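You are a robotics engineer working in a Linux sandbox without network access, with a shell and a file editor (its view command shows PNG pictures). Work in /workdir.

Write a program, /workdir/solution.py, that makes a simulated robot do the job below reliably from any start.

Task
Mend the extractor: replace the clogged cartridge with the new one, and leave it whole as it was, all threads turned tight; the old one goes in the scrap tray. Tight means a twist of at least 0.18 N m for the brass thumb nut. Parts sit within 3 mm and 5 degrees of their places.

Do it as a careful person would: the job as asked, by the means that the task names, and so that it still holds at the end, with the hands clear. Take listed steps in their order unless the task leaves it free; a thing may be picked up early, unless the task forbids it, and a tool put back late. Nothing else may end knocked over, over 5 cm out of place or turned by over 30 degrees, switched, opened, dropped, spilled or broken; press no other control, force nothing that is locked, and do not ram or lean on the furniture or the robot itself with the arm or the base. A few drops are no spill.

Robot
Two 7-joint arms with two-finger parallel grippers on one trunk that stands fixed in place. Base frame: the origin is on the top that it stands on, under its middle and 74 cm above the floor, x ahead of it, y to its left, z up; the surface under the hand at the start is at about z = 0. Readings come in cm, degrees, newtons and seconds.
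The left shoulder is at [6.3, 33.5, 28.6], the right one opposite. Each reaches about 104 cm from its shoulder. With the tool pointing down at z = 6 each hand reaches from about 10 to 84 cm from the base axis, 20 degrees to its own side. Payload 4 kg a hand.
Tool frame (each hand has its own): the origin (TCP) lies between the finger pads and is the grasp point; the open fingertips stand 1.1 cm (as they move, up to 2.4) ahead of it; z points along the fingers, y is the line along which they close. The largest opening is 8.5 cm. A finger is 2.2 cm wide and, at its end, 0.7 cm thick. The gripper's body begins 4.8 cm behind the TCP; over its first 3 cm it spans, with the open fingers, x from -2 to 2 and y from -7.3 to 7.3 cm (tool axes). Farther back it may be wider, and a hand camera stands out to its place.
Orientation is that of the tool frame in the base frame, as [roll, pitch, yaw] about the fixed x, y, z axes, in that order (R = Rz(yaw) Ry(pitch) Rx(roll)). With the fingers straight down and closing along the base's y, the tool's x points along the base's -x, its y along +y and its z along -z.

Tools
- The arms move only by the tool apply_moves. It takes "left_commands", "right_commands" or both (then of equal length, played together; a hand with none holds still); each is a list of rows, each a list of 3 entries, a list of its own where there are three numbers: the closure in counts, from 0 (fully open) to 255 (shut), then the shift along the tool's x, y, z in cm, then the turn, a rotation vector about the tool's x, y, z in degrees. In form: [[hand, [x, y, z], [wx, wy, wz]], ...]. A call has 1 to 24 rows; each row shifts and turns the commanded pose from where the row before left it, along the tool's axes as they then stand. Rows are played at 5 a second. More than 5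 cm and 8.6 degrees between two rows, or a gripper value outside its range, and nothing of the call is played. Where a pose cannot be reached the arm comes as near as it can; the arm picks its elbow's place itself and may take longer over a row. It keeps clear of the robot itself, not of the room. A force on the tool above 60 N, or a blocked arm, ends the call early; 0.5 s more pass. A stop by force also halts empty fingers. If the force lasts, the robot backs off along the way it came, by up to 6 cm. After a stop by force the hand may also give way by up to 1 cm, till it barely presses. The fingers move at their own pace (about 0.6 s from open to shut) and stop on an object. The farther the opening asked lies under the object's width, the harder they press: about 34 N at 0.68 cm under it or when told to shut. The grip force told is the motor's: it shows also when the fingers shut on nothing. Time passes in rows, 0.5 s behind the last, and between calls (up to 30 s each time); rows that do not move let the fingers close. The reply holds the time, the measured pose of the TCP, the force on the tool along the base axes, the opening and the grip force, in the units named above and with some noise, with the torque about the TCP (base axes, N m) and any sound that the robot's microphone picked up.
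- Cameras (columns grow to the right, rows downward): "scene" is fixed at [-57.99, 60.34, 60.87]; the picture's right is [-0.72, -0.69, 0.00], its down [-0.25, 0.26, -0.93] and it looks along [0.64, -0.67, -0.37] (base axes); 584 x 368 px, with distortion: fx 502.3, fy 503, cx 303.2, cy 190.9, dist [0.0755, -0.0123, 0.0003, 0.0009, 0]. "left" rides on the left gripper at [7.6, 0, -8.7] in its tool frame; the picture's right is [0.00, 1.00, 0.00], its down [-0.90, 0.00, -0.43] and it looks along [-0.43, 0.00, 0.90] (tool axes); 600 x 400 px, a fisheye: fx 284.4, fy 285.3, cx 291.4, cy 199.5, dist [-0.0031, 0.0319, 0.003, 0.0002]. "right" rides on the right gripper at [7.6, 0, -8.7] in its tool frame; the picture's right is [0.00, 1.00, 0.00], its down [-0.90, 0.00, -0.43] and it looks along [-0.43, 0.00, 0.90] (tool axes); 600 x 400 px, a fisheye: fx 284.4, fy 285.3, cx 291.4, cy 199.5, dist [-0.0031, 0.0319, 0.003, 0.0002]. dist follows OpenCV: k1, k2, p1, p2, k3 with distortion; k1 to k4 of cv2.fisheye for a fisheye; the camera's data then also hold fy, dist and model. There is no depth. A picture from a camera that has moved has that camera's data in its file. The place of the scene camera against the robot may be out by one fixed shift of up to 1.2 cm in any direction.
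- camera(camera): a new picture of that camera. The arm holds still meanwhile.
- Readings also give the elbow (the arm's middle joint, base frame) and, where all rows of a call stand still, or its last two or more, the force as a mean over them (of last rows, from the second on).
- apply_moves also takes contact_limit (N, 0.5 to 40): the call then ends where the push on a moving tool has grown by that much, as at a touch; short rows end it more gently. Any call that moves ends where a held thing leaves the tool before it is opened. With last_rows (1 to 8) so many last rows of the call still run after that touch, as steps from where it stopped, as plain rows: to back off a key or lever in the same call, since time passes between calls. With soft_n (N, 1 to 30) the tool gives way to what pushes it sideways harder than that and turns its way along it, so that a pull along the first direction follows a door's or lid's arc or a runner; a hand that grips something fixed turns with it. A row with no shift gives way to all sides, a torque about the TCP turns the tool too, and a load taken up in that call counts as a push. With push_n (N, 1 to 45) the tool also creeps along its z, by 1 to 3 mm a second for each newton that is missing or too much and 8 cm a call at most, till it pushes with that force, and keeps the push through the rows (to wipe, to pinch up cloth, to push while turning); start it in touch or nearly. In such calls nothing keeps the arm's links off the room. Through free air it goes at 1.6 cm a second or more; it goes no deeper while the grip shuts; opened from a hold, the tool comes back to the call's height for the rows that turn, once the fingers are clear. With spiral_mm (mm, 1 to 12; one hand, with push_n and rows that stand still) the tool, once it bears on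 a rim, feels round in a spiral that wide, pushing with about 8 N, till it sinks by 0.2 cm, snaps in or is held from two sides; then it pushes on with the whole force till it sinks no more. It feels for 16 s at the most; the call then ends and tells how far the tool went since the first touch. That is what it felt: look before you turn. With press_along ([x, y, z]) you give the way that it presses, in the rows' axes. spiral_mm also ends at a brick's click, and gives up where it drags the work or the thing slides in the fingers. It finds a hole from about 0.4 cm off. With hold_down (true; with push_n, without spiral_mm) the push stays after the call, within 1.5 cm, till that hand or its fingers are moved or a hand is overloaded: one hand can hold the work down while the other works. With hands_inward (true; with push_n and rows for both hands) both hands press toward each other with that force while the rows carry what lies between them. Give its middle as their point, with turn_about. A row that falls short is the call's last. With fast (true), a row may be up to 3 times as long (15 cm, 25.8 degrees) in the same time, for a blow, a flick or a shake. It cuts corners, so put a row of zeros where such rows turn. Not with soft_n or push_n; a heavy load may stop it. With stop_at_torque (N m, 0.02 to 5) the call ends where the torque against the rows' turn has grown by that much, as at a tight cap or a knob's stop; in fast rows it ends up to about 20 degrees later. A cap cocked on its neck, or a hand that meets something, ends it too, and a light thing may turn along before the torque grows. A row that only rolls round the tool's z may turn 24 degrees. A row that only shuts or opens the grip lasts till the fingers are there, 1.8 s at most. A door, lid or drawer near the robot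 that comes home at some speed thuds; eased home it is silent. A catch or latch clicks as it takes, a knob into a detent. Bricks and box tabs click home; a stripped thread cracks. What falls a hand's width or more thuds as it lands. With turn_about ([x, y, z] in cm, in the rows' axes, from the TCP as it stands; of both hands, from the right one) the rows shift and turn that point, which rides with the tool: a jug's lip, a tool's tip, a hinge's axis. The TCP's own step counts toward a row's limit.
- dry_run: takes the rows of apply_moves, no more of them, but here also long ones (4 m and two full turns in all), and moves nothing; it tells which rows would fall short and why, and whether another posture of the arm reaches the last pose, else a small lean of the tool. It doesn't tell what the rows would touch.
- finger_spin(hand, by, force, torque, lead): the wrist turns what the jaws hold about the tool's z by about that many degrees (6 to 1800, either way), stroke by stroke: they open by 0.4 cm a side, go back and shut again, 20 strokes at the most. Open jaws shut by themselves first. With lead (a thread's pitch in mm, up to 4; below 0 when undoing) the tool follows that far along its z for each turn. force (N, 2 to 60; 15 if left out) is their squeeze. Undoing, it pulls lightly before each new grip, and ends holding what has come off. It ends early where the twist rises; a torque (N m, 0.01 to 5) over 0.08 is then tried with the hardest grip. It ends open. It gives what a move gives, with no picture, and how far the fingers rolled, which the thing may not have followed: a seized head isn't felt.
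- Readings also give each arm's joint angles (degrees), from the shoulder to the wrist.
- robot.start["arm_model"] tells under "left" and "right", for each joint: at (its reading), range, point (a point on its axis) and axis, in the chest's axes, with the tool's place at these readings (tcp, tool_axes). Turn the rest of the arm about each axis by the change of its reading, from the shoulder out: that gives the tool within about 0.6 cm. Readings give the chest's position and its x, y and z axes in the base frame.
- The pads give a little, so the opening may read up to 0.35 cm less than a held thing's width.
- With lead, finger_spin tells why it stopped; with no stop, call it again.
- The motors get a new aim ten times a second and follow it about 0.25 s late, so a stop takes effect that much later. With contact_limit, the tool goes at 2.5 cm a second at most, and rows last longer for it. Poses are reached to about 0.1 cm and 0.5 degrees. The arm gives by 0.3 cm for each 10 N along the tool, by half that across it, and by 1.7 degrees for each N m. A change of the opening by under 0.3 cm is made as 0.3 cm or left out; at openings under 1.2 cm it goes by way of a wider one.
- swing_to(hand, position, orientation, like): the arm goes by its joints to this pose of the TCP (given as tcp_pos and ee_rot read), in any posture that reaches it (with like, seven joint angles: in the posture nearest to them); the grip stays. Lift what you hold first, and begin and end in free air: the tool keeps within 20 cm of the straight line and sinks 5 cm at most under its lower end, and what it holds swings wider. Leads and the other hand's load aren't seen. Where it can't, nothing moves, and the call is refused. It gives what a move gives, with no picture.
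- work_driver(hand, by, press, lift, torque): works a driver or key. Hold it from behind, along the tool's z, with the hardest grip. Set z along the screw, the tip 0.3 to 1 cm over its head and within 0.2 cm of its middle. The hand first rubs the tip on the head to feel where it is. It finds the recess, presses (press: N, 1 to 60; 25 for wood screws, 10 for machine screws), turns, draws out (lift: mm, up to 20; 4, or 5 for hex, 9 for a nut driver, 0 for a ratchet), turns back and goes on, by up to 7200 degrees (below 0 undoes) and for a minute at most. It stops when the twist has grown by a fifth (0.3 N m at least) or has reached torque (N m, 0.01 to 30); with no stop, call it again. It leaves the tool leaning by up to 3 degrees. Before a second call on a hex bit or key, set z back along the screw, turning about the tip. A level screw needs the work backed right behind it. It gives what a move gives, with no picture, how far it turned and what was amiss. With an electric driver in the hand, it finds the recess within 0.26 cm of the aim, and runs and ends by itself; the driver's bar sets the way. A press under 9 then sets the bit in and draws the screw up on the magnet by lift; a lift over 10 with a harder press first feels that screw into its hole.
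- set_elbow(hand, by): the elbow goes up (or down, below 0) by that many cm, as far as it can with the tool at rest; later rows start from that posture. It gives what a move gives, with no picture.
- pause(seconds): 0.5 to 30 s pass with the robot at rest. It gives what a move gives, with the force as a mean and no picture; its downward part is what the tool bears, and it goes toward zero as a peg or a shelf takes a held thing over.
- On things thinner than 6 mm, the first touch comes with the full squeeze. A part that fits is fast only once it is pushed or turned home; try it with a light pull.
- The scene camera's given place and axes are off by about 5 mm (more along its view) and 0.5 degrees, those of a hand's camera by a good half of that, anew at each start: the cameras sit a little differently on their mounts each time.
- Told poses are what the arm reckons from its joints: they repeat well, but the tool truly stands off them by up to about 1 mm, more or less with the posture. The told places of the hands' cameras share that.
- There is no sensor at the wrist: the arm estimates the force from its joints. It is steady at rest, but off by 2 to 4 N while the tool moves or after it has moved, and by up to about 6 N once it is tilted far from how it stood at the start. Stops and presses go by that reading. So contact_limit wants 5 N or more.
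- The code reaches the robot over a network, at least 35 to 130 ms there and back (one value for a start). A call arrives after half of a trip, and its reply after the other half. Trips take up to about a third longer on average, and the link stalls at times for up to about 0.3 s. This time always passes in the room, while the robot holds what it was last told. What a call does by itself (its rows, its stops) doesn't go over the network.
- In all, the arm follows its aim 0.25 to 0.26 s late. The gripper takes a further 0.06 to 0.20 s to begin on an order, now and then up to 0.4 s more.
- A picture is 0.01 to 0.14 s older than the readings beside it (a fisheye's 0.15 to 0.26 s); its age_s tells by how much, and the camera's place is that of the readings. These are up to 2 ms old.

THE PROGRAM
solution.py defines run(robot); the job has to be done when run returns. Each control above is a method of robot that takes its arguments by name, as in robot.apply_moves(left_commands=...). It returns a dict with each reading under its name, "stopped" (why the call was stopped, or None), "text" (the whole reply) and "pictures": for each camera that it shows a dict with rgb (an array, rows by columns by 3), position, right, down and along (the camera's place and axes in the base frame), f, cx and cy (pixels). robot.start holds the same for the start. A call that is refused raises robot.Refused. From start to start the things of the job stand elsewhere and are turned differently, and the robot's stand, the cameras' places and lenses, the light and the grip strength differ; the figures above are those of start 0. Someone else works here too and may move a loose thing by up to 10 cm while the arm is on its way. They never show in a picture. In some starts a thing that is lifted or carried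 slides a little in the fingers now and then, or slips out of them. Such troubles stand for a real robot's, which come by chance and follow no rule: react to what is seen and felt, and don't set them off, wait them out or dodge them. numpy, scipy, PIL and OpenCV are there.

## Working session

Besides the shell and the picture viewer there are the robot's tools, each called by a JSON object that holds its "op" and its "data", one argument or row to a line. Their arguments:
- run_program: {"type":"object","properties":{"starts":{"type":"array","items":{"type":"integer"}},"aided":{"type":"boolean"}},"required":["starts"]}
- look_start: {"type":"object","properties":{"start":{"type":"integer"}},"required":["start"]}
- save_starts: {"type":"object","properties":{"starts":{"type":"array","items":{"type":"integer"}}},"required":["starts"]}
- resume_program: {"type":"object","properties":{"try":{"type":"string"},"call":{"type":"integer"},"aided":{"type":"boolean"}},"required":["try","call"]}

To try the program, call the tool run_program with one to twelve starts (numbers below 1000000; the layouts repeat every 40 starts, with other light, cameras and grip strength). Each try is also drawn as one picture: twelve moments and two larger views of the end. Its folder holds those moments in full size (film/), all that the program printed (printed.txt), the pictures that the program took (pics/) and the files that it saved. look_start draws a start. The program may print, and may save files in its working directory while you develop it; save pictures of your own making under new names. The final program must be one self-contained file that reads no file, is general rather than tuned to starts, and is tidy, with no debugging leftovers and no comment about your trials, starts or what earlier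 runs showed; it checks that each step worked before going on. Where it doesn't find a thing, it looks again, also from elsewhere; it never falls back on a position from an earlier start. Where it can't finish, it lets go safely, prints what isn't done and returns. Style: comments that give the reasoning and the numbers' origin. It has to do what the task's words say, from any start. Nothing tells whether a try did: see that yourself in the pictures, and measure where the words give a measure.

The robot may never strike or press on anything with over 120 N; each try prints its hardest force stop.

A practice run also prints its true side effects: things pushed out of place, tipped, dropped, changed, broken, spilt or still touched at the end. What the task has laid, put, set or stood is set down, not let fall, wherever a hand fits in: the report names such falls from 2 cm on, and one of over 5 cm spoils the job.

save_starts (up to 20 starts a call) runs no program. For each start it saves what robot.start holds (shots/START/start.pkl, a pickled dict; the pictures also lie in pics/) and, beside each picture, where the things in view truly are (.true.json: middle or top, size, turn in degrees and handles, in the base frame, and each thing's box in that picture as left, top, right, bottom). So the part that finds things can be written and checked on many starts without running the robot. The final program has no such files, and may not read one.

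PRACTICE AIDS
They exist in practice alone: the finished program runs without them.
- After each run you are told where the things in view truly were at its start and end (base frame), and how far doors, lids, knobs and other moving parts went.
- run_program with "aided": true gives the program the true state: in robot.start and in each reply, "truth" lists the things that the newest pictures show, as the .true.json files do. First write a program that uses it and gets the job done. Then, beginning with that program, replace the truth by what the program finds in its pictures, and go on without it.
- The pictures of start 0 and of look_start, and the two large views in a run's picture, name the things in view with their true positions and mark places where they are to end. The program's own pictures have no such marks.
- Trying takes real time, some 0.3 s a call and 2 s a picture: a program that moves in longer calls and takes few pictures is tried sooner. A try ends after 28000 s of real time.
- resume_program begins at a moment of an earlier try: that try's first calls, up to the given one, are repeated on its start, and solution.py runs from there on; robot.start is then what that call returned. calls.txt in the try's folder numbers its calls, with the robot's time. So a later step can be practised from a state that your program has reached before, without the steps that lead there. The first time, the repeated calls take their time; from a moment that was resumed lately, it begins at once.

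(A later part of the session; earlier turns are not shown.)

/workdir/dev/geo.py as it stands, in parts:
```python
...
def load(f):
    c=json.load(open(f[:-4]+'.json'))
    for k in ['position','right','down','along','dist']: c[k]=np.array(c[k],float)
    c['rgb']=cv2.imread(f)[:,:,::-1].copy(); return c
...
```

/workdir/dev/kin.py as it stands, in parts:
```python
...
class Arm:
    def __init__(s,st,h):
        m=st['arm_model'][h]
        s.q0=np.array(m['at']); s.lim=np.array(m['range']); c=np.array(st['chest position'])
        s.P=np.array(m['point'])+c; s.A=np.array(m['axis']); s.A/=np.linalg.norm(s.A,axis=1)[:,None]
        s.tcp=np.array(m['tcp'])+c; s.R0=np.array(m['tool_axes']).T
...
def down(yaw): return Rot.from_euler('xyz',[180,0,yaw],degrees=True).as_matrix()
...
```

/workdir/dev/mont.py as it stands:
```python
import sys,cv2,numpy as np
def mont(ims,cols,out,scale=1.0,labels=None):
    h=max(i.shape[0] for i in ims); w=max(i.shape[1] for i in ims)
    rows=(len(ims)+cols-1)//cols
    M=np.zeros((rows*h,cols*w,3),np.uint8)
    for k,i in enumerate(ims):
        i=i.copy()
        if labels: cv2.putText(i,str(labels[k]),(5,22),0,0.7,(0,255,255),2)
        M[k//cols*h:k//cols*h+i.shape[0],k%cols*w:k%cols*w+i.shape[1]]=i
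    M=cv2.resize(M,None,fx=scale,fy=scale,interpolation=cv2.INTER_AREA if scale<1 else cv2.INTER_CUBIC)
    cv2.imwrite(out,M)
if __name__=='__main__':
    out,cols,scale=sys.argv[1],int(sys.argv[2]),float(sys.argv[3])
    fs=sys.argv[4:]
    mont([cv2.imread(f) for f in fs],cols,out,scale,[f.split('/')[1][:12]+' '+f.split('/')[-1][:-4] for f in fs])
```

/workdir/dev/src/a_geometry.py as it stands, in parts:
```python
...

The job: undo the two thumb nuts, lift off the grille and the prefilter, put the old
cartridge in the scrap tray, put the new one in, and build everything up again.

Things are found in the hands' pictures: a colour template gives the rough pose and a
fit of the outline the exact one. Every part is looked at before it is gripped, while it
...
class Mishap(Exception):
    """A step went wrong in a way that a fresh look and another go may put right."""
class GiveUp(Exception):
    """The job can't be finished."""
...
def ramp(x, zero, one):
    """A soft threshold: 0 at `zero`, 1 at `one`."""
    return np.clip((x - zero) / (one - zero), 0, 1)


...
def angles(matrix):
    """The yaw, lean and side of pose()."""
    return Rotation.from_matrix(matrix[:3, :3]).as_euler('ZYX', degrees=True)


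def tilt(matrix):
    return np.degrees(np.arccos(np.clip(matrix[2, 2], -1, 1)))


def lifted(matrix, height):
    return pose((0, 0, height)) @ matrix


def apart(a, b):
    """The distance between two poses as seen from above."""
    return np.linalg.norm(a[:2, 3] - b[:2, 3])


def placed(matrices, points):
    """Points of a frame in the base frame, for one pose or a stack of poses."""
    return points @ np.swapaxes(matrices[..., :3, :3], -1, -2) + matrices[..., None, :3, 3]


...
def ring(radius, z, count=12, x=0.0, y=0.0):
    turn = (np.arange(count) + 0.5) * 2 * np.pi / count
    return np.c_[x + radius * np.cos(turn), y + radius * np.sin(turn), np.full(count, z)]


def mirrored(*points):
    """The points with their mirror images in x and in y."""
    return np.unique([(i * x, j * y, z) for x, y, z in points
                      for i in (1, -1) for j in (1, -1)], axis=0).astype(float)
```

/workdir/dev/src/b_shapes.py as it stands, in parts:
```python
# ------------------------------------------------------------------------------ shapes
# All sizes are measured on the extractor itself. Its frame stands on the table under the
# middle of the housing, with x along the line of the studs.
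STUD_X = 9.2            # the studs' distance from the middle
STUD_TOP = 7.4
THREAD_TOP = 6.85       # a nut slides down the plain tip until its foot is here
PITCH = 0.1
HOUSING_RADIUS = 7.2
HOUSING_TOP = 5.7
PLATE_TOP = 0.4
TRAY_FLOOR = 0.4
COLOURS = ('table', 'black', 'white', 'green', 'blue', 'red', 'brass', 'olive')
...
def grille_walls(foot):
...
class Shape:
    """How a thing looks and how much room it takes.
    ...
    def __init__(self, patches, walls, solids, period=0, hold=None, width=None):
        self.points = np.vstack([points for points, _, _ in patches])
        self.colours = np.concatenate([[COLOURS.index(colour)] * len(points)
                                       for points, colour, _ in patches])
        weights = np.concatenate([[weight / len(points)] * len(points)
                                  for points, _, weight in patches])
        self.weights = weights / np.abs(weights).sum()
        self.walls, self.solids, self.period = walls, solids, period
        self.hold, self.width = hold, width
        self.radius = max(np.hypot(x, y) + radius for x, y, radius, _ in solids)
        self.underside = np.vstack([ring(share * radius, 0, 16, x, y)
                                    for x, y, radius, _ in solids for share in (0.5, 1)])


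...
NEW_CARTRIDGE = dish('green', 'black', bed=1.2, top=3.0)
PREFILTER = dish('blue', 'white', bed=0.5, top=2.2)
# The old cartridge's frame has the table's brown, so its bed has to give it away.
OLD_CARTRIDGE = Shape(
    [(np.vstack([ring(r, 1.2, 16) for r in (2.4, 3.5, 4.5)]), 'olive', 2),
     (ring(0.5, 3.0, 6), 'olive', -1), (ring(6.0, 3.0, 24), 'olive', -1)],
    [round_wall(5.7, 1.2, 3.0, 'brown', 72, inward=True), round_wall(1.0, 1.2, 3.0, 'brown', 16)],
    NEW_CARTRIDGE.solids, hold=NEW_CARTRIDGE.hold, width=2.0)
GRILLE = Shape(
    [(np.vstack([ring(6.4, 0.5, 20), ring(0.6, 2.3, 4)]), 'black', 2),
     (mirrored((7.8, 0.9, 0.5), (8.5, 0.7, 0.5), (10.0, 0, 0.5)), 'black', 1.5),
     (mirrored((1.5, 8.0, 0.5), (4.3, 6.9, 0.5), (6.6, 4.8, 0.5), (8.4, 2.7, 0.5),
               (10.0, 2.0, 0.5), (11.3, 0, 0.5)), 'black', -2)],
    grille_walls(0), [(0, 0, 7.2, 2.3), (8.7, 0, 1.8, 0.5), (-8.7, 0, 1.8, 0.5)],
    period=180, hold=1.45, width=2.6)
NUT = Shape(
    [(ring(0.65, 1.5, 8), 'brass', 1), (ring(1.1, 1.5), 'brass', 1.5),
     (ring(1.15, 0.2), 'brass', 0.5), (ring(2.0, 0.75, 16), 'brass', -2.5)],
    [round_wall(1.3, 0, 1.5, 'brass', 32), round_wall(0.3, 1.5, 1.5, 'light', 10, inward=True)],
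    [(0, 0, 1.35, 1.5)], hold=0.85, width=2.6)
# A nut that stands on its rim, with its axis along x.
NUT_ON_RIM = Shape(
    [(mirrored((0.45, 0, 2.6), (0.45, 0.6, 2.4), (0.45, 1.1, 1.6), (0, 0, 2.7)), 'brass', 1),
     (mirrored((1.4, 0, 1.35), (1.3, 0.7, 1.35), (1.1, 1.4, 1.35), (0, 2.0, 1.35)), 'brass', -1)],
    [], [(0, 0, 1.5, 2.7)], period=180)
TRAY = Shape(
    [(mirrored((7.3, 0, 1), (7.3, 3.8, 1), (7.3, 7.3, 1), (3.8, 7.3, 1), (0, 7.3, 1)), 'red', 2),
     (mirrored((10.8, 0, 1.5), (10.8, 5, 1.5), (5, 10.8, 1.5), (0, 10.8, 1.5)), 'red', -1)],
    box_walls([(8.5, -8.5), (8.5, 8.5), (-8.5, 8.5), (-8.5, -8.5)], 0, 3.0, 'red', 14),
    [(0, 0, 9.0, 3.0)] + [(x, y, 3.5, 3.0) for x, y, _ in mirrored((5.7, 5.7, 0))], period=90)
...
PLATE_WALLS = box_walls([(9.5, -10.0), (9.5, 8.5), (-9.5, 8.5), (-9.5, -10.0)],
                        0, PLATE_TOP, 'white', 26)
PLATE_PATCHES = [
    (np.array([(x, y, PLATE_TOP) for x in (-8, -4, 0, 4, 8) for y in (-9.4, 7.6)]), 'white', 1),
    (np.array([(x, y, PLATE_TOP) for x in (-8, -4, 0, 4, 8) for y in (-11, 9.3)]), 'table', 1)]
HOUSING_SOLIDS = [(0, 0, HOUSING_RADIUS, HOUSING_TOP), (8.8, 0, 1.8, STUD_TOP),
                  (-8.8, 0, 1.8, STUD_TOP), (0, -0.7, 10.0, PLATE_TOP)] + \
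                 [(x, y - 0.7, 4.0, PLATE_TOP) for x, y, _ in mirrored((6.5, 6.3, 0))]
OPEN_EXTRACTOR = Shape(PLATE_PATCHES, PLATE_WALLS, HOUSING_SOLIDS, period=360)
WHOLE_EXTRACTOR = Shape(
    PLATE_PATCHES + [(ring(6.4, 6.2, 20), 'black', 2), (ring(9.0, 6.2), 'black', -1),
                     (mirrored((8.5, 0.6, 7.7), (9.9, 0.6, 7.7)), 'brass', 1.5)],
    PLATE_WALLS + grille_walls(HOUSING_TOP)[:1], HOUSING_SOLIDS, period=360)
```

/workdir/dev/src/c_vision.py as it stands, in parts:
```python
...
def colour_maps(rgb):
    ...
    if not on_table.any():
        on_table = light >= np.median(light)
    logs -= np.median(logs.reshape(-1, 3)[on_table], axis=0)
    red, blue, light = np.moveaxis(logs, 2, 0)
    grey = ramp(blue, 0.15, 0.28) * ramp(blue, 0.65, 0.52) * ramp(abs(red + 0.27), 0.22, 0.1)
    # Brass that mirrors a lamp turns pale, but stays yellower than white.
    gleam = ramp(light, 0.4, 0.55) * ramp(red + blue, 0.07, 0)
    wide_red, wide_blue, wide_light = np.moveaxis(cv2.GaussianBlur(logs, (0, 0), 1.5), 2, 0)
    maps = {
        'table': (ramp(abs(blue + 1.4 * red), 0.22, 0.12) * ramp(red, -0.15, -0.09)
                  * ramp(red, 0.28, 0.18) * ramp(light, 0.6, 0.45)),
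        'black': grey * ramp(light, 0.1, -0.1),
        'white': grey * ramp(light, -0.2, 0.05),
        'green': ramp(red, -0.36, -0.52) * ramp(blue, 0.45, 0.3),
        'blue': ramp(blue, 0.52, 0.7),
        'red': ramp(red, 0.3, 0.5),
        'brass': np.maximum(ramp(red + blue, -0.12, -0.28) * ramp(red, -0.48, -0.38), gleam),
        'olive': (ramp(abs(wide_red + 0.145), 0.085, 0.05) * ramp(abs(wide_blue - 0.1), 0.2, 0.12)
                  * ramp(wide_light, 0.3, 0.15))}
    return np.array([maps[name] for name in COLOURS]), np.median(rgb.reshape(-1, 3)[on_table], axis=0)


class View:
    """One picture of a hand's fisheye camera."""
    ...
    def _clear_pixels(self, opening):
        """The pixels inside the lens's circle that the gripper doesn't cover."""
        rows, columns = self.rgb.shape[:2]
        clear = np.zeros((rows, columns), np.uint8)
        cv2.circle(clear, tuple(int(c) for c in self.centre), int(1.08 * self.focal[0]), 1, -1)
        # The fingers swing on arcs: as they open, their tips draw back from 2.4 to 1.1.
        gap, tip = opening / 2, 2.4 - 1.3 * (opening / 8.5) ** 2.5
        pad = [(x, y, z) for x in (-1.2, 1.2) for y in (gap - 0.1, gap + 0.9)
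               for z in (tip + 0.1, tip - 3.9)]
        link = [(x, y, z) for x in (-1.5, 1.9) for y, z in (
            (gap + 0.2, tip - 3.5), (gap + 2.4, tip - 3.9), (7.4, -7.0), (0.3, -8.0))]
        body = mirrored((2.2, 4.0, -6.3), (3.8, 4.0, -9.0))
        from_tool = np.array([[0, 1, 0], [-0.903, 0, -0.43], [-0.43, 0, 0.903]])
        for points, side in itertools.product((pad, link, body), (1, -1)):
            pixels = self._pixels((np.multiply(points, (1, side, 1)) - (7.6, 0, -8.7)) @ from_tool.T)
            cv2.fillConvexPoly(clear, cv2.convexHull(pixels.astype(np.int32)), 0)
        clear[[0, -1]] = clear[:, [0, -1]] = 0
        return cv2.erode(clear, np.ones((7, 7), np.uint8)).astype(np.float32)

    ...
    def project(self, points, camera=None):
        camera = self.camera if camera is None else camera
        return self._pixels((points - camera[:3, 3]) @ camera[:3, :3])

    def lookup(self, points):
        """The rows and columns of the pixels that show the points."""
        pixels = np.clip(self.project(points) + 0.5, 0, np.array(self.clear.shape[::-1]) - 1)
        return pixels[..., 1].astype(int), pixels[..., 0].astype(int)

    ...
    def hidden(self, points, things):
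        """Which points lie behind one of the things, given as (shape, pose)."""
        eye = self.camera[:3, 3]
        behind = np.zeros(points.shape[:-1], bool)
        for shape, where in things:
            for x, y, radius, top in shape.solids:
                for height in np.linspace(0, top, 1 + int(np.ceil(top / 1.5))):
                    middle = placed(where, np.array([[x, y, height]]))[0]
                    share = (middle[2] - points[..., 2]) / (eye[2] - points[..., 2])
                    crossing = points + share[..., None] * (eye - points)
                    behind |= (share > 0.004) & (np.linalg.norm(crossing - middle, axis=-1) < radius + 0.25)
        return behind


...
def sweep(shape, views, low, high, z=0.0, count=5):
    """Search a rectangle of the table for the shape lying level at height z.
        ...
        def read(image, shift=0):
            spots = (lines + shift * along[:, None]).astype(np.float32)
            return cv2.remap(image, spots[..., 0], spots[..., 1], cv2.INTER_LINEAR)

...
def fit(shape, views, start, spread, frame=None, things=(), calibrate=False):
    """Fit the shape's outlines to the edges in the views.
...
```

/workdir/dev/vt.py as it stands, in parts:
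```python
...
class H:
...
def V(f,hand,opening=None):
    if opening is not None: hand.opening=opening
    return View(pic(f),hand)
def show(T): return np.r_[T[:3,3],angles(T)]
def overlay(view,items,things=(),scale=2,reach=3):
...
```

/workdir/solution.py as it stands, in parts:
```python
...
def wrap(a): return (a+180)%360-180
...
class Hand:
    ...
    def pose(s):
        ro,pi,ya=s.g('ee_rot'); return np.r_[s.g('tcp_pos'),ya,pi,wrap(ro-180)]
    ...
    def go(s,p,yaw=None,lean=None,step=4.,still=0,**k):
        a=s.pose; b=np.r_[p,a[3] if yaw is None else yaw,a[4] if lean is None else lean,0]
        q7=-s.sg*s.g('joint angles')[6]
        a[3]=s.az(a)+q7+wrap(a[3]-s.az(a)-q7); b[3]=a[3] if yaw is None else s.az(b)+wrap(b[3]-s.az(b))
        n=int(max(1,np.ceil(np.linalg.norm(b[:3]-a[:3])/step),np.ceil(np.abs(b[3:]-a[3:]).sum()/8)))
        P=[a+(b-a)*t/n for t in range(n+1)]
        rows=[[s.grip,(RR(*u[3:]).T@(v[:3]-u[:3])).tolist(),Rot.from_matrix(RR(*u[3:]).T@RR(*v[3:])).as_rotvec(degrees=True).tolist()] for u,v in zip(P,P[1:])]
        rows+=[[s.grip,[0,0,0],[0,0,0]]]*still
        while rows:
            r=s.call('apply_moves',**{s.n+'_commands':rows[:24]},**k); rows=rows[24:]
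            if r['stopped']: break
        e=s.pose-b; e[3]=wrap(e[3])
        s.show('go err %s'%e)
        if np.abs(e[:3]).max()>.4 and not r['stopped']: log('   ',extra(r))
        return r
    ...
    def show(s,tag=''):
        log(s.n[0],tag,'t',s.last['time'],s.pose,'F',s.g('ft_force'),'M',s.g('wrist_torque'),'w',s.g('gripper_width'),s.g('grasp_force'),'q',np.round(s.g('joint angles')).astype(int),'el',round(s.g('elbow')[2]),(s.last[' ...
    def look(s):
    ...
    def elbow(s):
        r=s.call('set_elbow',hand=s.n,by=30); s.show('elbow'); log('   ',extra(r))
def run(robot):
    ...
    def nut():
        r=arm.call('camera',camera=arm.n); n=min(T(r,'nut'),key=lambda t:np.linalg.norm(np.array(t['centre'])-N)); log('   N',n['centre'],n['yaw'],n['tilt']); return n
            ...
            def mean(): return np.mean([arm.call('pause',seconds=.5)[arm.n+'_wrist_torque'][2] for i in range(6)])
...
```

View /workdir/dev/m1.png

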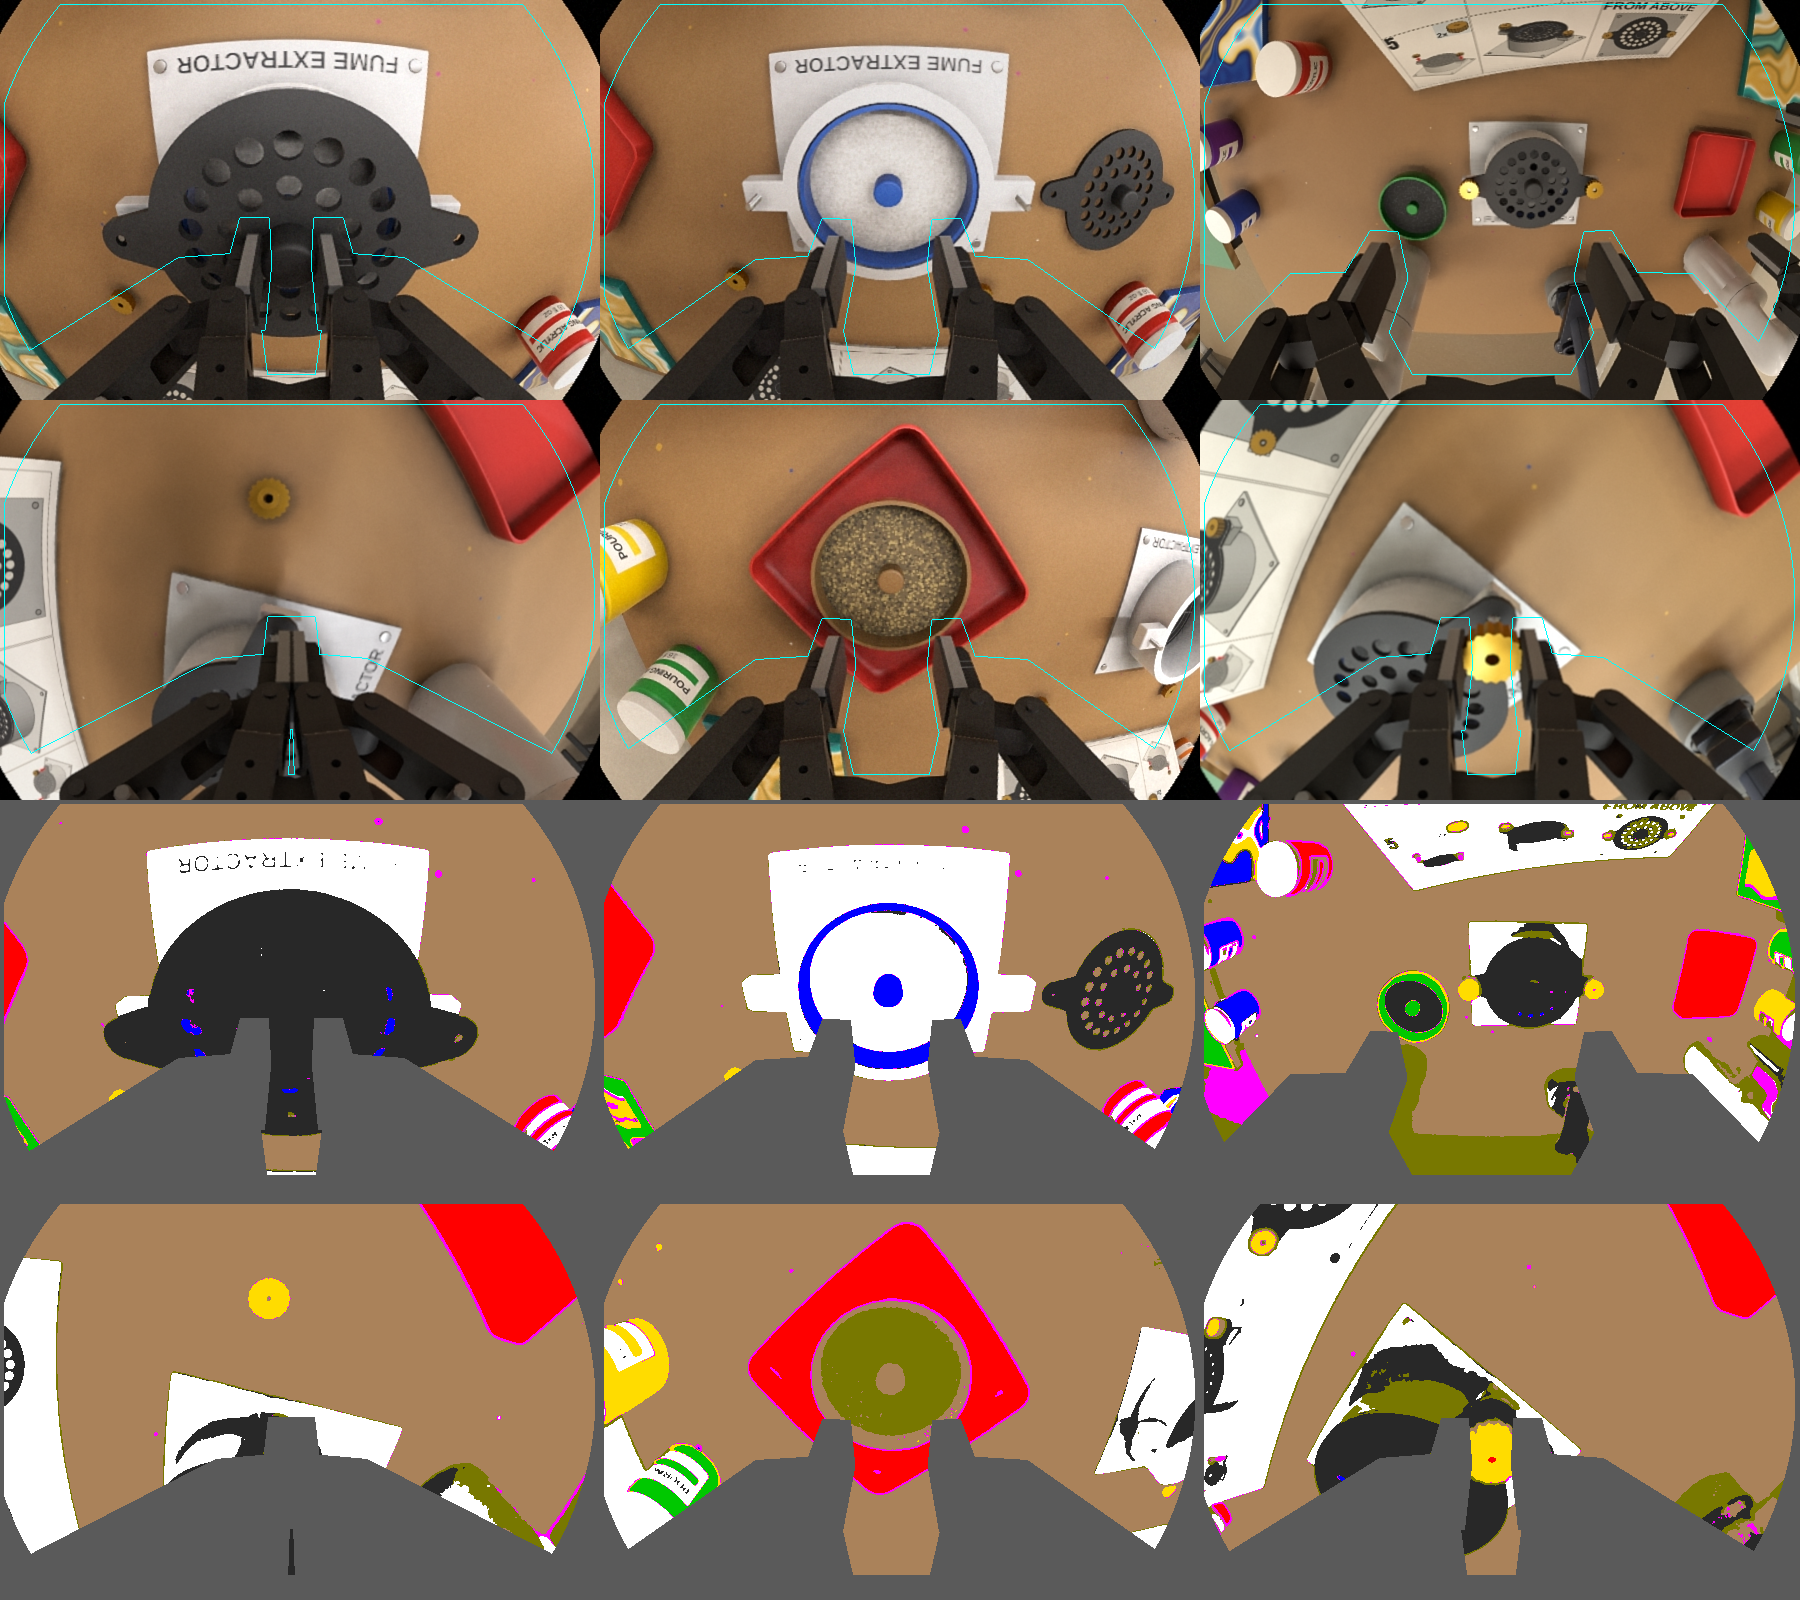

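```bash
cd /workdir && python3 - <<'EOF'
import re
f='dev/src/c_vision.py'; s=open(f).read()
s=s.replace("""for x in (-1.2, 1.2) for y in (gap - 0.1, gap + 0.9)
               for z in (tip + 0.1, tip - 3.9)]""","""for x in (-1.1, 1.0) for y in (gap, gap + 0.9)
               for z in (tip, tip - 3.9)]""")
s=s.replace("""for x in (-1.5, 1.9) for y, z in (
            (gap + 0.2, tip - 3.5), (gap + 2.4, tip - 3.9), (7.4, -7.0), (0.3, -8.0))]""","""for x in (-1.5, 1.2) for y, z in (
            (gap + 0.2, tip - 3.9), (gap + 2.2, tip - 4.3), (6.6, -7.4), (0.3, -8.0))]""")
s=s.replace("np.ones((7, 7), np.uint8)","np.ones((5, 5), np.uint8)")
s=s.replace("""    maps = {
""","""    speckle = cv2.medianBlur(abs(light - wide_light), 5)
    maps = {
""")
s=s.replace("""                  * ramp(wide_light, 0.3, 0.15))}""","""                  * ramp(cv2.GaussianBlur(speckle, (0, 0), 2), 0.008, 0.016))}""")
open(f,'w').write(s)
EOF
cat > dev/t2.py <<'EOF'
exec(open('dev/vt.py').read())
h=H(8.5)
fs=sorted(glob.glob('runs/004_start0/pics/0*_right.png'))[1:]
vs=[V(f,h) for f in fs]
for v in vs: print(v.told[:3,3],end=' ')
t=time.time(); F=sweep(WHOLE_EXTRACTOR,vs[:3],(0,-80),(60,80)); print('\nsweep',time.time()-t,[(show(T),round(s,2)) for T,s in F[:3]])
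E=F[0][0]
housing=Shape([(ring(1,0),'white',1)],[],[(0,0,6.9,5.7),(9.2,0,1.5,7.7),(-9.2,0,1.5,7.7)])
t=time.time(); E,q=fit(WHOLE_EXTRACTOR,vs,E,(1,1,0,0,0,3),things=[(housing,E)],calibrate=True); print(time.time()-t,show(E),q,show(h.mount))
for v in vs:
    T,q=fit(WHOLE_EXTRACTOR,[v],E,(.5,.5,0,0,0,1),things=[(housing,E)]); T2,q2=fit(WHOLE_EXTRACTOR,[v],E,(.5,.5,.5,1,1,1),things=[(housing,E)]); print(show(T),round(q,2),show(T2),round(q2,2))
mont([overlay(v,[(WHOLE_EXTRACTOR,E)],[(housing,E)]) for v in (vs[1],vs[3],vs[5],vs[8])],2,'dev/m1.png',.8)
EOF
python3 dev/t2.py
```

```text
[ 22.29 -24.95  38.54] [ 22.33 -25.12  26.6 ] [ 22.33 -24.99  20.55] [ 22.27 -34.31  20.57] [ 30.06 -26.63  20.61] [ 28.58 -27.11  27.56] [ 40.74 -18.06  24.66] [ 39.61 -36.22  24.47] [ 16.85 -27.11  26.02] [  9.22 -17.14  33.67] 
sweep 0.9859035015106201 [(array([ 30.28, -24.98,   0.  , -89.49,   0.  ,   0.  ]), np.float64(0.85)), (array([  56.08,  -41.5 ,    0.  , -147.09,    0.  ,    0.  ]), np.float64(0.1)), (array([  9.37, -16.95,   0.  , 134.71,   0.  ,   0.  ]), np.float64(0.08))]
1.6113078594207764 [ 29.92 -24.99   0.   -89.94   0.     0.  ] 0.8361970217640321 [ 0.2  -0.29 -0.32 -0.08  0.02 -0.43]
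[ 29.87 -24.89   0.   -89.92   0.     0.  ] 0.98 [ 29.87 -24.89  -0.04 -89.91   0.08  -0.05] 0.98
[ 29.96 -25.05   0.   -89.95   0.     0.  ] 0.96 [ 29.98 -25.04   0.09 -89.96  -0.21   0.46] 0.95
[ 29.92 -24.98   0.   -89.94   0.     0.  ] 0.94 [ 29.94 -24.96   0.05 -89.93  -0.09   0.54] 0.97
[ 29.9  -24.99   0.   -89.92   0.     0.  ] 0.94 [ 29.91 -25.01   0.   -90.03  -0.46   0.43] 1.0
[ 29.92 -24.99   0.   -89.85   0.     0.  ] 0.91 [ 29.91 -24.99  -0.01 -89.91   0.06  -0.32] 0.91
[ 29.92 -24.99   0.   -89.94   0.     0.  ] 0.0 [ 29.92 -24.99   0.   -89.94   0.     0.  ] 0.0
[ 29.92 -24.99   0.   -89.94   0.     0.  ] 0.0 [ 29.92 -24.99   0.   -89.94   0.     0.  ] 0.0
[ 29.92 -24.99   0.   -89.94   0.     0.  ] 0.0 [ 29.92 -24.99   0.   -89.94   0.     0.  ] 0.0
[ 30.06 -24.98   0.   -89.83   0.     0.  ] 0.93 [ 30.07 -24.99   0.06 -89.86   0.03   0.56] 0.94
[ 29.91 -24.99   0.   -89.92   0.     0.  ] 1.0 [ 29.91 -24.99   0.01 -89.89   0.03   0.11] 1.0
```

View /workdir/dev/m1.png

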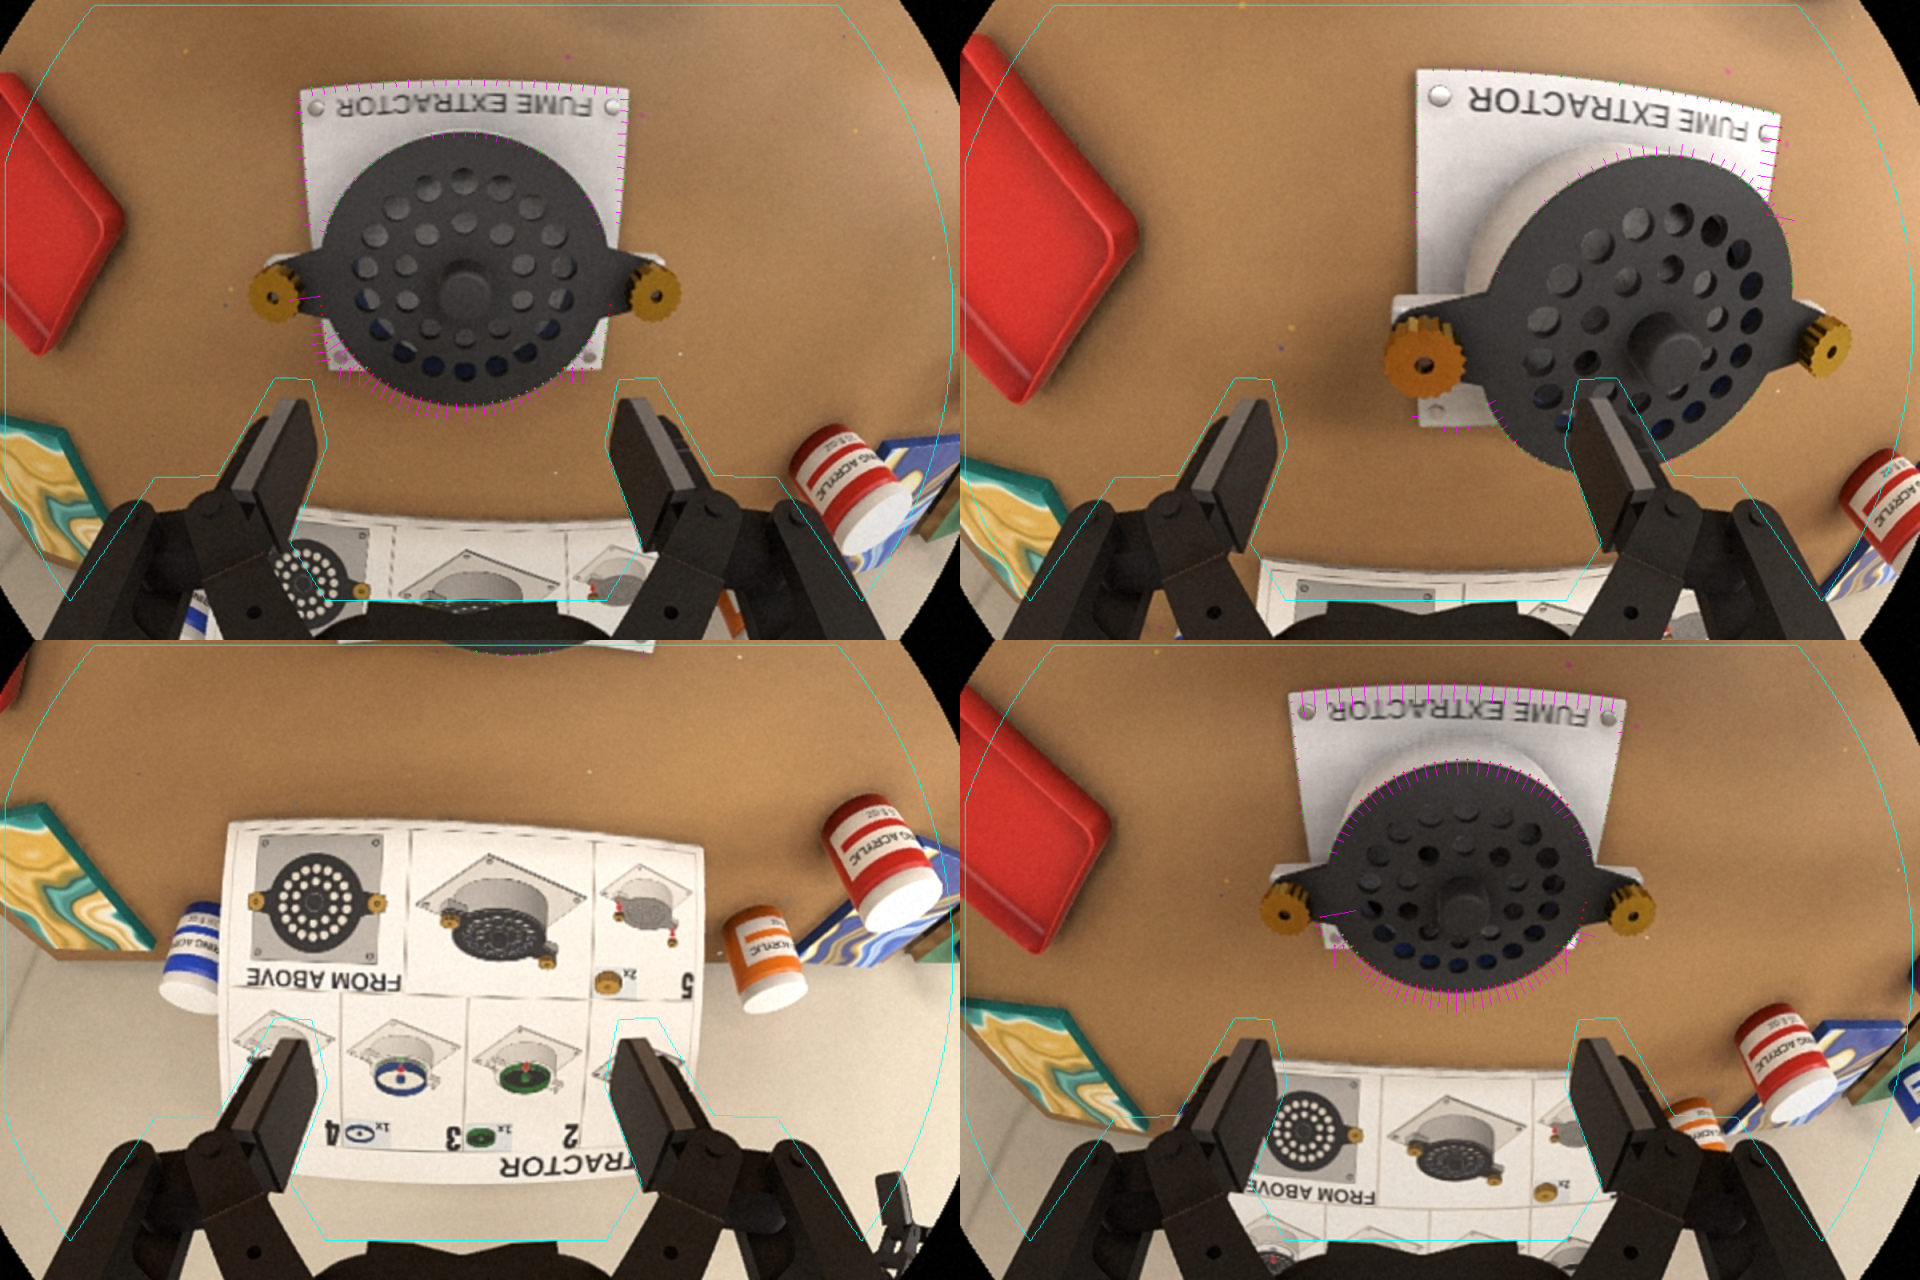

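```bash
cd /workdir && python3 - <<'EOF'
f='dev/src/b_shapes.py'; s=open(f).read()
s=s.replace("""        self.underside = np.vstack([ring(share * radius, 0, 16, x, y)
                                    for x, y, radius, _ in solids for share in (0.5, 1)])""",
"""        self.hull = np.vstack([ring(share * radius, z, 16, x, y) for x, y, radius, top in solids
                               for share, z in ((0.5, 0), (1, 0), (1, top))])""")
s=s.replace("[(0, 0, 7.2, 2.3), (8.7, 0, 1.8, 0.5), (-8.7, 0, 1.8, 0.5)]","[(0, 0, 7.2, 0.5), (0, 0, 1.3, 2.3), (8.7, 0, 1.8, 0.5), (-8.7, 0, 1.8, 0.5)]")
s=s.replace("""(ring(1.15, 0.2), 'brass', 0.5), (ring(2.0, 0.75, 16), 'brass', -2.5)],""","""(ring(1.15, 0.2), 'brass', 0.5), (ring(2.0, 0.75, 16), 'brass', -2.5),
     (ring(0.05, 1.5, 2), 'brass', -0.3)],""")
s=s.replace("hold=0.85, width=2.6","hold=0.95, width=2.6")
s=s.replace("""HOUSING_SOLIDS = [(0, 0, HOUSING_RADIUS, HOUSING_TOP), (8.8, 0, 1.8, STUD_TOP),
                  (-8.8, 0, 1.8, STUD_TOP), (0, -0.7, 10.0, PLATE_TOP)] + \\
                 [(x, y - 0.7, 4.0, PLATE_TOP) for x, y, _ in mirrored((6.5, 6.3, 0))]
OPEN_EXTRACTOR = Shape(PLATE_PATCHES, PLATE_WALLS, HOUSING_SOLIDS, period=360)""",
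"""PLATE_SOLIDS = [(0, -0.7, 10.0, PLATE_TOP)] + [
    (x, y - 0.7, 4.0, PLATE_TOP) for x, y, _ in mirrored((6.5, 6.3, 0))]
HOUSING_SOLIDS = [(0, 0, HOUSING_RADIUS, HOUSING_TOP)] + [
    solid for end in (1, -1)
    for solid in ((8.8 * end, 0, 1.8, HOUSING_TOP), (STUD_X * end, 0, 0.3, STUD_TOP))]
HOUSING = Shape(PLATE_PATCHES, [], HOUSING_SOLIDS)
OPEN_EXTRACTOR = Shape(PLATE_PATCHES, PLATE_WALLS, HOUSING_SOLIDS + PLATE_SOLIDS, period=360)""")
s=s.replace("grille_walls(HOUSING_TOP)[:1], HOUSING_SOLIDS, period=360)","grille_walls(HOUSING_TOP)[:1], OPEN_EXTRACTOR.solids, period=360)")
open(f,'w').write(s)
f='dev/src/c_vision.py'; s=open(f).read()
s=s.replace("""behind |= (share > 0.004) & (np.linalg.norm(crossing - middle, axis=-1) < radius + 0.25)
        return behind
""","""behind |= ((middle[2] > points[..., 2] + 0.6)
                               & (np.linalg.norm(crossing - middle, axis=-1) < radius + 0.25))
        return behind

    def cover(self, shape, where):
        \"\"\"Leave out the pixels that show this thing.\"\"\"
        outline = cv2.convexHull(self.project(placed(where, shape.hull * 1.04)).astype(np.int32))
        cv2.fillConvexPoly(self.clear, outline, 0)
        self.votes *= self.clear
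""")
s=s.replace("np.linspace(0, top, 1 + int(np.ceil(top / 1.5)))","np.linspace(0, top, 1 + int(np.ceil(top / 1.2)))")
open(f,'w').write(s)
EOF
cat > dev/src/d_hand.py <<'EOF'
# ------------------------------------------------------------------------------- hands

UPPER_ARM, FOREARM, WRIST_TO_TCP = 42.1, 31.4, 30.95    # from the arm's model
# The elbow's range keeps the wrist 24.3 to 73.5 from the shoulder; 1 is left as a margin.
NEAREST_WRIST, FARTHEST_WRIST = 25.6, 72.4
HOLD_AHEAD = 1.8        # things are held this far past the TCP, 0.6 short of the fingertips
TRANSIT_HEIGHT = 35.0   # well over the tallest thing on the table, the leaflet (26.5)

# Closures in counts; the opening is 8.5 * (1 - closure / 255).
READY = 130             # 4.2: wide of a knob, yet the fingers fit into a dish
OFF_NUT = 150           # 3.5: just clear of a nut
LIGHTLY = 186           # 2.3: about 15 N on a nut, too little to harm its thread
SHUT = 255

# Points on the underside of a half-open hand: fingertips, knuckles, body, wrist and camera.
HAND_HULL = np.vstack([
    mirrored((1.1, 2.4, -2.3), (1.1, 1.2, -2.3), (1.3, 3.6, 0.5), (1.6, 5.0, 2.8),
             (2.0, 6.6, 4.8), (2.0, 3.3, 4.8), (2.0, 0, 4.8)),
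    ring(4.6, 10.0), ring(4.6, 18.0),
    [(x, y, 6.5) for x in (4.5, 7.0, 9.6) for y in (-2, 0, 2)]])


class Hand:
    """One arm with its gripper and camera."""

    def __init__(self, robot, name):
        self.robot, self.name = robot, name
        self.readings = robot.start
        self.outward = 1 if name == 'left' else -1
        first_joint = robot.start['arm_model'][name]['point'][0]
        self.shoulder = np.add(robot.start['chest position'], (first_joint[0], first_joint[1], 0))
        self.closure = 0
        self.mount = np.eye(4)      # the camera's true pose in its told one
        self.calibrated = False
        self.load = None            # the part in the fingers
        self.grasp = np.eye(4)      # and its pose in the hand's frame

    def reading(self, name):
        return self.readings[f'{self.name}_{name}']

    @property
    def opening(self):
        return self.reading('gripper_width')

    @property
    def frame(self):
        roll, pitch, yaw = self.reading('ee_rot')
        return pose(self.reading('tcp_pos'), yaw, pitch, roll - 180)

    def call(self, tool, **arguments):
        """Use one of the robot's tools; returns why it stopped, if it did."""
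        try:
            self.readings = getattr(self.robot, tool)(**arguments)
        except self.robot.Refused as refusal:
            raise Mishap(f'a call was refused: {refusal}') from None
        stopped = self.readings['stopped']
        part = self.load
        if part and (self.opening < part.shape.width - 0.7 or 'left the tool' in (stopped or '')):
            part.pose, part.sure = self.frame @ self.grasp, False
            self.load = None
            raise Mishap(f'the {part.name} slipped out of the fingers')
        return stopped

    def play(self, rows, **options):
        """Play rows of (shift, turn) in the hand's frame, until one is stopped."""
        to_tool = np.array([1, -1, -1])
        commands = [[self.closure, (to_tool * row[:3]).tolist(), (to_tool * row[3:]).tolist()]
                    for row in np.asarray(rows, float)]
        for batch in np.array_split(np.arange(len(commands)), np.ceil(len(commands) / 24)):
            stopped = self.call('apply_moves', **{f'{self.name}_commands': [commands[k] for k in batch]},
                                **options)
            if stopped:
                return stopped
        return None

    def grip(self, closure):
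        self.closure = closure
        self.play(np.zeros((1, 6)))

    def release(self):
        self.load = None
        self.grip(READY)

    def look(self):
        # A picture is up to 0.26 s old and the arm lags as much, so let it come to rest.
        self.play(np.zeros((1, 6)))
        return View(self.robot.camera(camera=self.name)['pictures'][self.name], self)

    def torque(self):
        """The twist about the vertical; single readings scatter by 0.1, so take a mean."""
        values = []
        for _ in range(4):
            self.call('pause', seconds=0.5)
            values.append(self.reading('wrist_torque')[2])
        return np.mean(values)

    # Reach

    def bearing(self, place):
        """The direction from the shoulder. At this yaw the last joint is mid-range."""
        return np.degrees(np.arctan2(place[..., 1] - self.shoulder[1], place[..., 0] - self.shoulder[0]))

    def span(self, frames):
        """From the shoulder to the wrist."""
        return frames[..., :3, 3] + WRIST_TO_TCP * frames[..., :3, 2] - self.shoulder

    def strain(self, frame):
        """How awkward a pose is: 0 if it is easy, infinite if it is out of reach."""
        span = np.linalg.norm(self.span(frame))
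        yaw, lean, side = angles(frame)
        twist = abs(wrap(yaw - self.bearing(frame[:3, 3])))
        if not NEAREST_WRIST < span < FARTHEST_WRIST or twist > 125:
            return np.inf
        near_limit = max(0, NEAREST_WRIST + 1.2 - span, span - FARTHEST_WRIST + 1.2)
        return 4 * near_limit + 0.5 * np.hypot(lean, side) + (twist / 60) ** 2

    def within_reach(self, point):
        """The path point, shifted toward or away from the shoulder as far as it has to be."""
        span = self.span(pose(point[:3], *point[3:]))
        radius = np.hypot(*span[:2])
        limits = [np.sqrt(max(limit ** 2 - span[2] ** 2, 0)) for limit in (NEAREST_WRIST, FARTHEST_WRIST)]
        return point + np.r_[span[:2] * (np.clip(radius, *limits) / radius - 1), 0, 0, 0, 0]

    def raise_elbow(self):
        """Turning the hand makes the elbow wander sideways and down, toward things."""
        span = self.span(self.frame)
        length = np.linalg.norm(span)
        bend = np.arccos(np.clip((UPPER_ARM ** 2 + length ** 2 - FOREARM ** 2) / (2 * UPPER_ARM * length), -1, 1))
        highest = self.shoulder[2] + UPPER_ARM * np.sin(np.arcsin(span[2] / length) + bend)
        if self.reading('elbow')[2] < highest - 2.5:
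            self.call('set_elbow', hand=self.name, by=30)

    # Motion. A path is an array of points (x, y, z, yaw, lean, side).

    def course(self, target, spacing, bulge=0.0):
        """A path from here to the target, bowed sideways by `bulge`. The yaw is counted
        from the bearing, so the last joint never has to pass the end of its range."""
        here = self.frame
        start, end = np.r_[here[:3, 3], angles(here)], np.r_[target[:3, 3], angles(target)]
        last_joint = -self.outward * self.reading('joint angles')[6]
        start[3] = last_joint + wrap(start[3] - self.bearing(start) - last_joint)
        end[3] = wrap(end[3] - self.bearing(end))
        way = end - start
        share = np.linspace(0, 1, 2 + int((np.hypot(*way[:2]) + abs(bulge)) / spacing))
        path = start + np.outer(share, way)
        path[:, :2] += np.outer(4 * share * (1 - share) * bulge, (-way[1], way[0])) / max(np.hypot(*way[:2]), 1)
        path[:, 3] += np.unwrap(self.bearing(path), period=360)
        return path

    def follow(self, path, step, **options):
        """Go along a path by rows of at most `step` and 8 degrees; returns why it stopped."""
        rows = []
        for start, end in zip(path, path[1:]):
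            way = end - start
            count = 1 + int(max(np.linalg.norm(way[:3]) / step, np.abs(way[3:]).sum() / 8.3))
            frames = [pose(point[:3], *point[3:]) for point in np.linspace(start, end, count + 1)]
            for before, after in zip(frames, frames[1:]):
                change = np.linalg.inv(before) @ after
                rows.append(np.r_[change[:3, 3], Rotation.from_matrix(change[:3, :3]).as_rotvec(degrees=True)])
        stopped = self.play(rows, **options)
        if stopped and not options:
            raise Mishap(f'the {self.name} arm was stopped: {stopped}')
        # A pose that isn't reached is no stop to the robot, so compare.
        miss = np.linalg.inv(self.frame) @ pose(path[-1, :3], *path[-1, 3:])
        if not stopped and (np.linalg.norm(miss[:3, 3]) > 1.2 or np.abs(angles(miss)).max() > 6):
            raise Mishap(f'the {self.name} arm fell short of a pose')
        return stopped

    def move(self, target, step=2.0, **options):
        return self.follow(self.course(target, np.inf), step, **options)

    def shift(self, height, step=2.0, **options):
        """Go straight up or down."""
        return self.move(lifted(self.frame, height), step, **options)

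    def settle(self, target, tolerance=0.035):
        """Go to the target exactly. The joints stick by up to 0.1, which the readings show."""
        marks = mirrored((0, STUD_X / 2, -3.0))
        for _ in range(6):
            self.move(target)
            if np.abs(placed(self.frame, marks) - placed(target, marks))[:, :2].max() < tolerance:
                break

    def lower(self, depth, step=0.15):
        """Go down until something is touched; returns the depth that is left.

        The force is only estimated and off by up to 4 N in motion, hence the limit of 7 N.
        Short rows keep the overshoot of the 0.25 s lag near 0.1.
        """
        goal = self.frame[2, 3] - depth
        self.shift(-depth, step, contact_limit=7)
        return self.frame[2, 3] - goal

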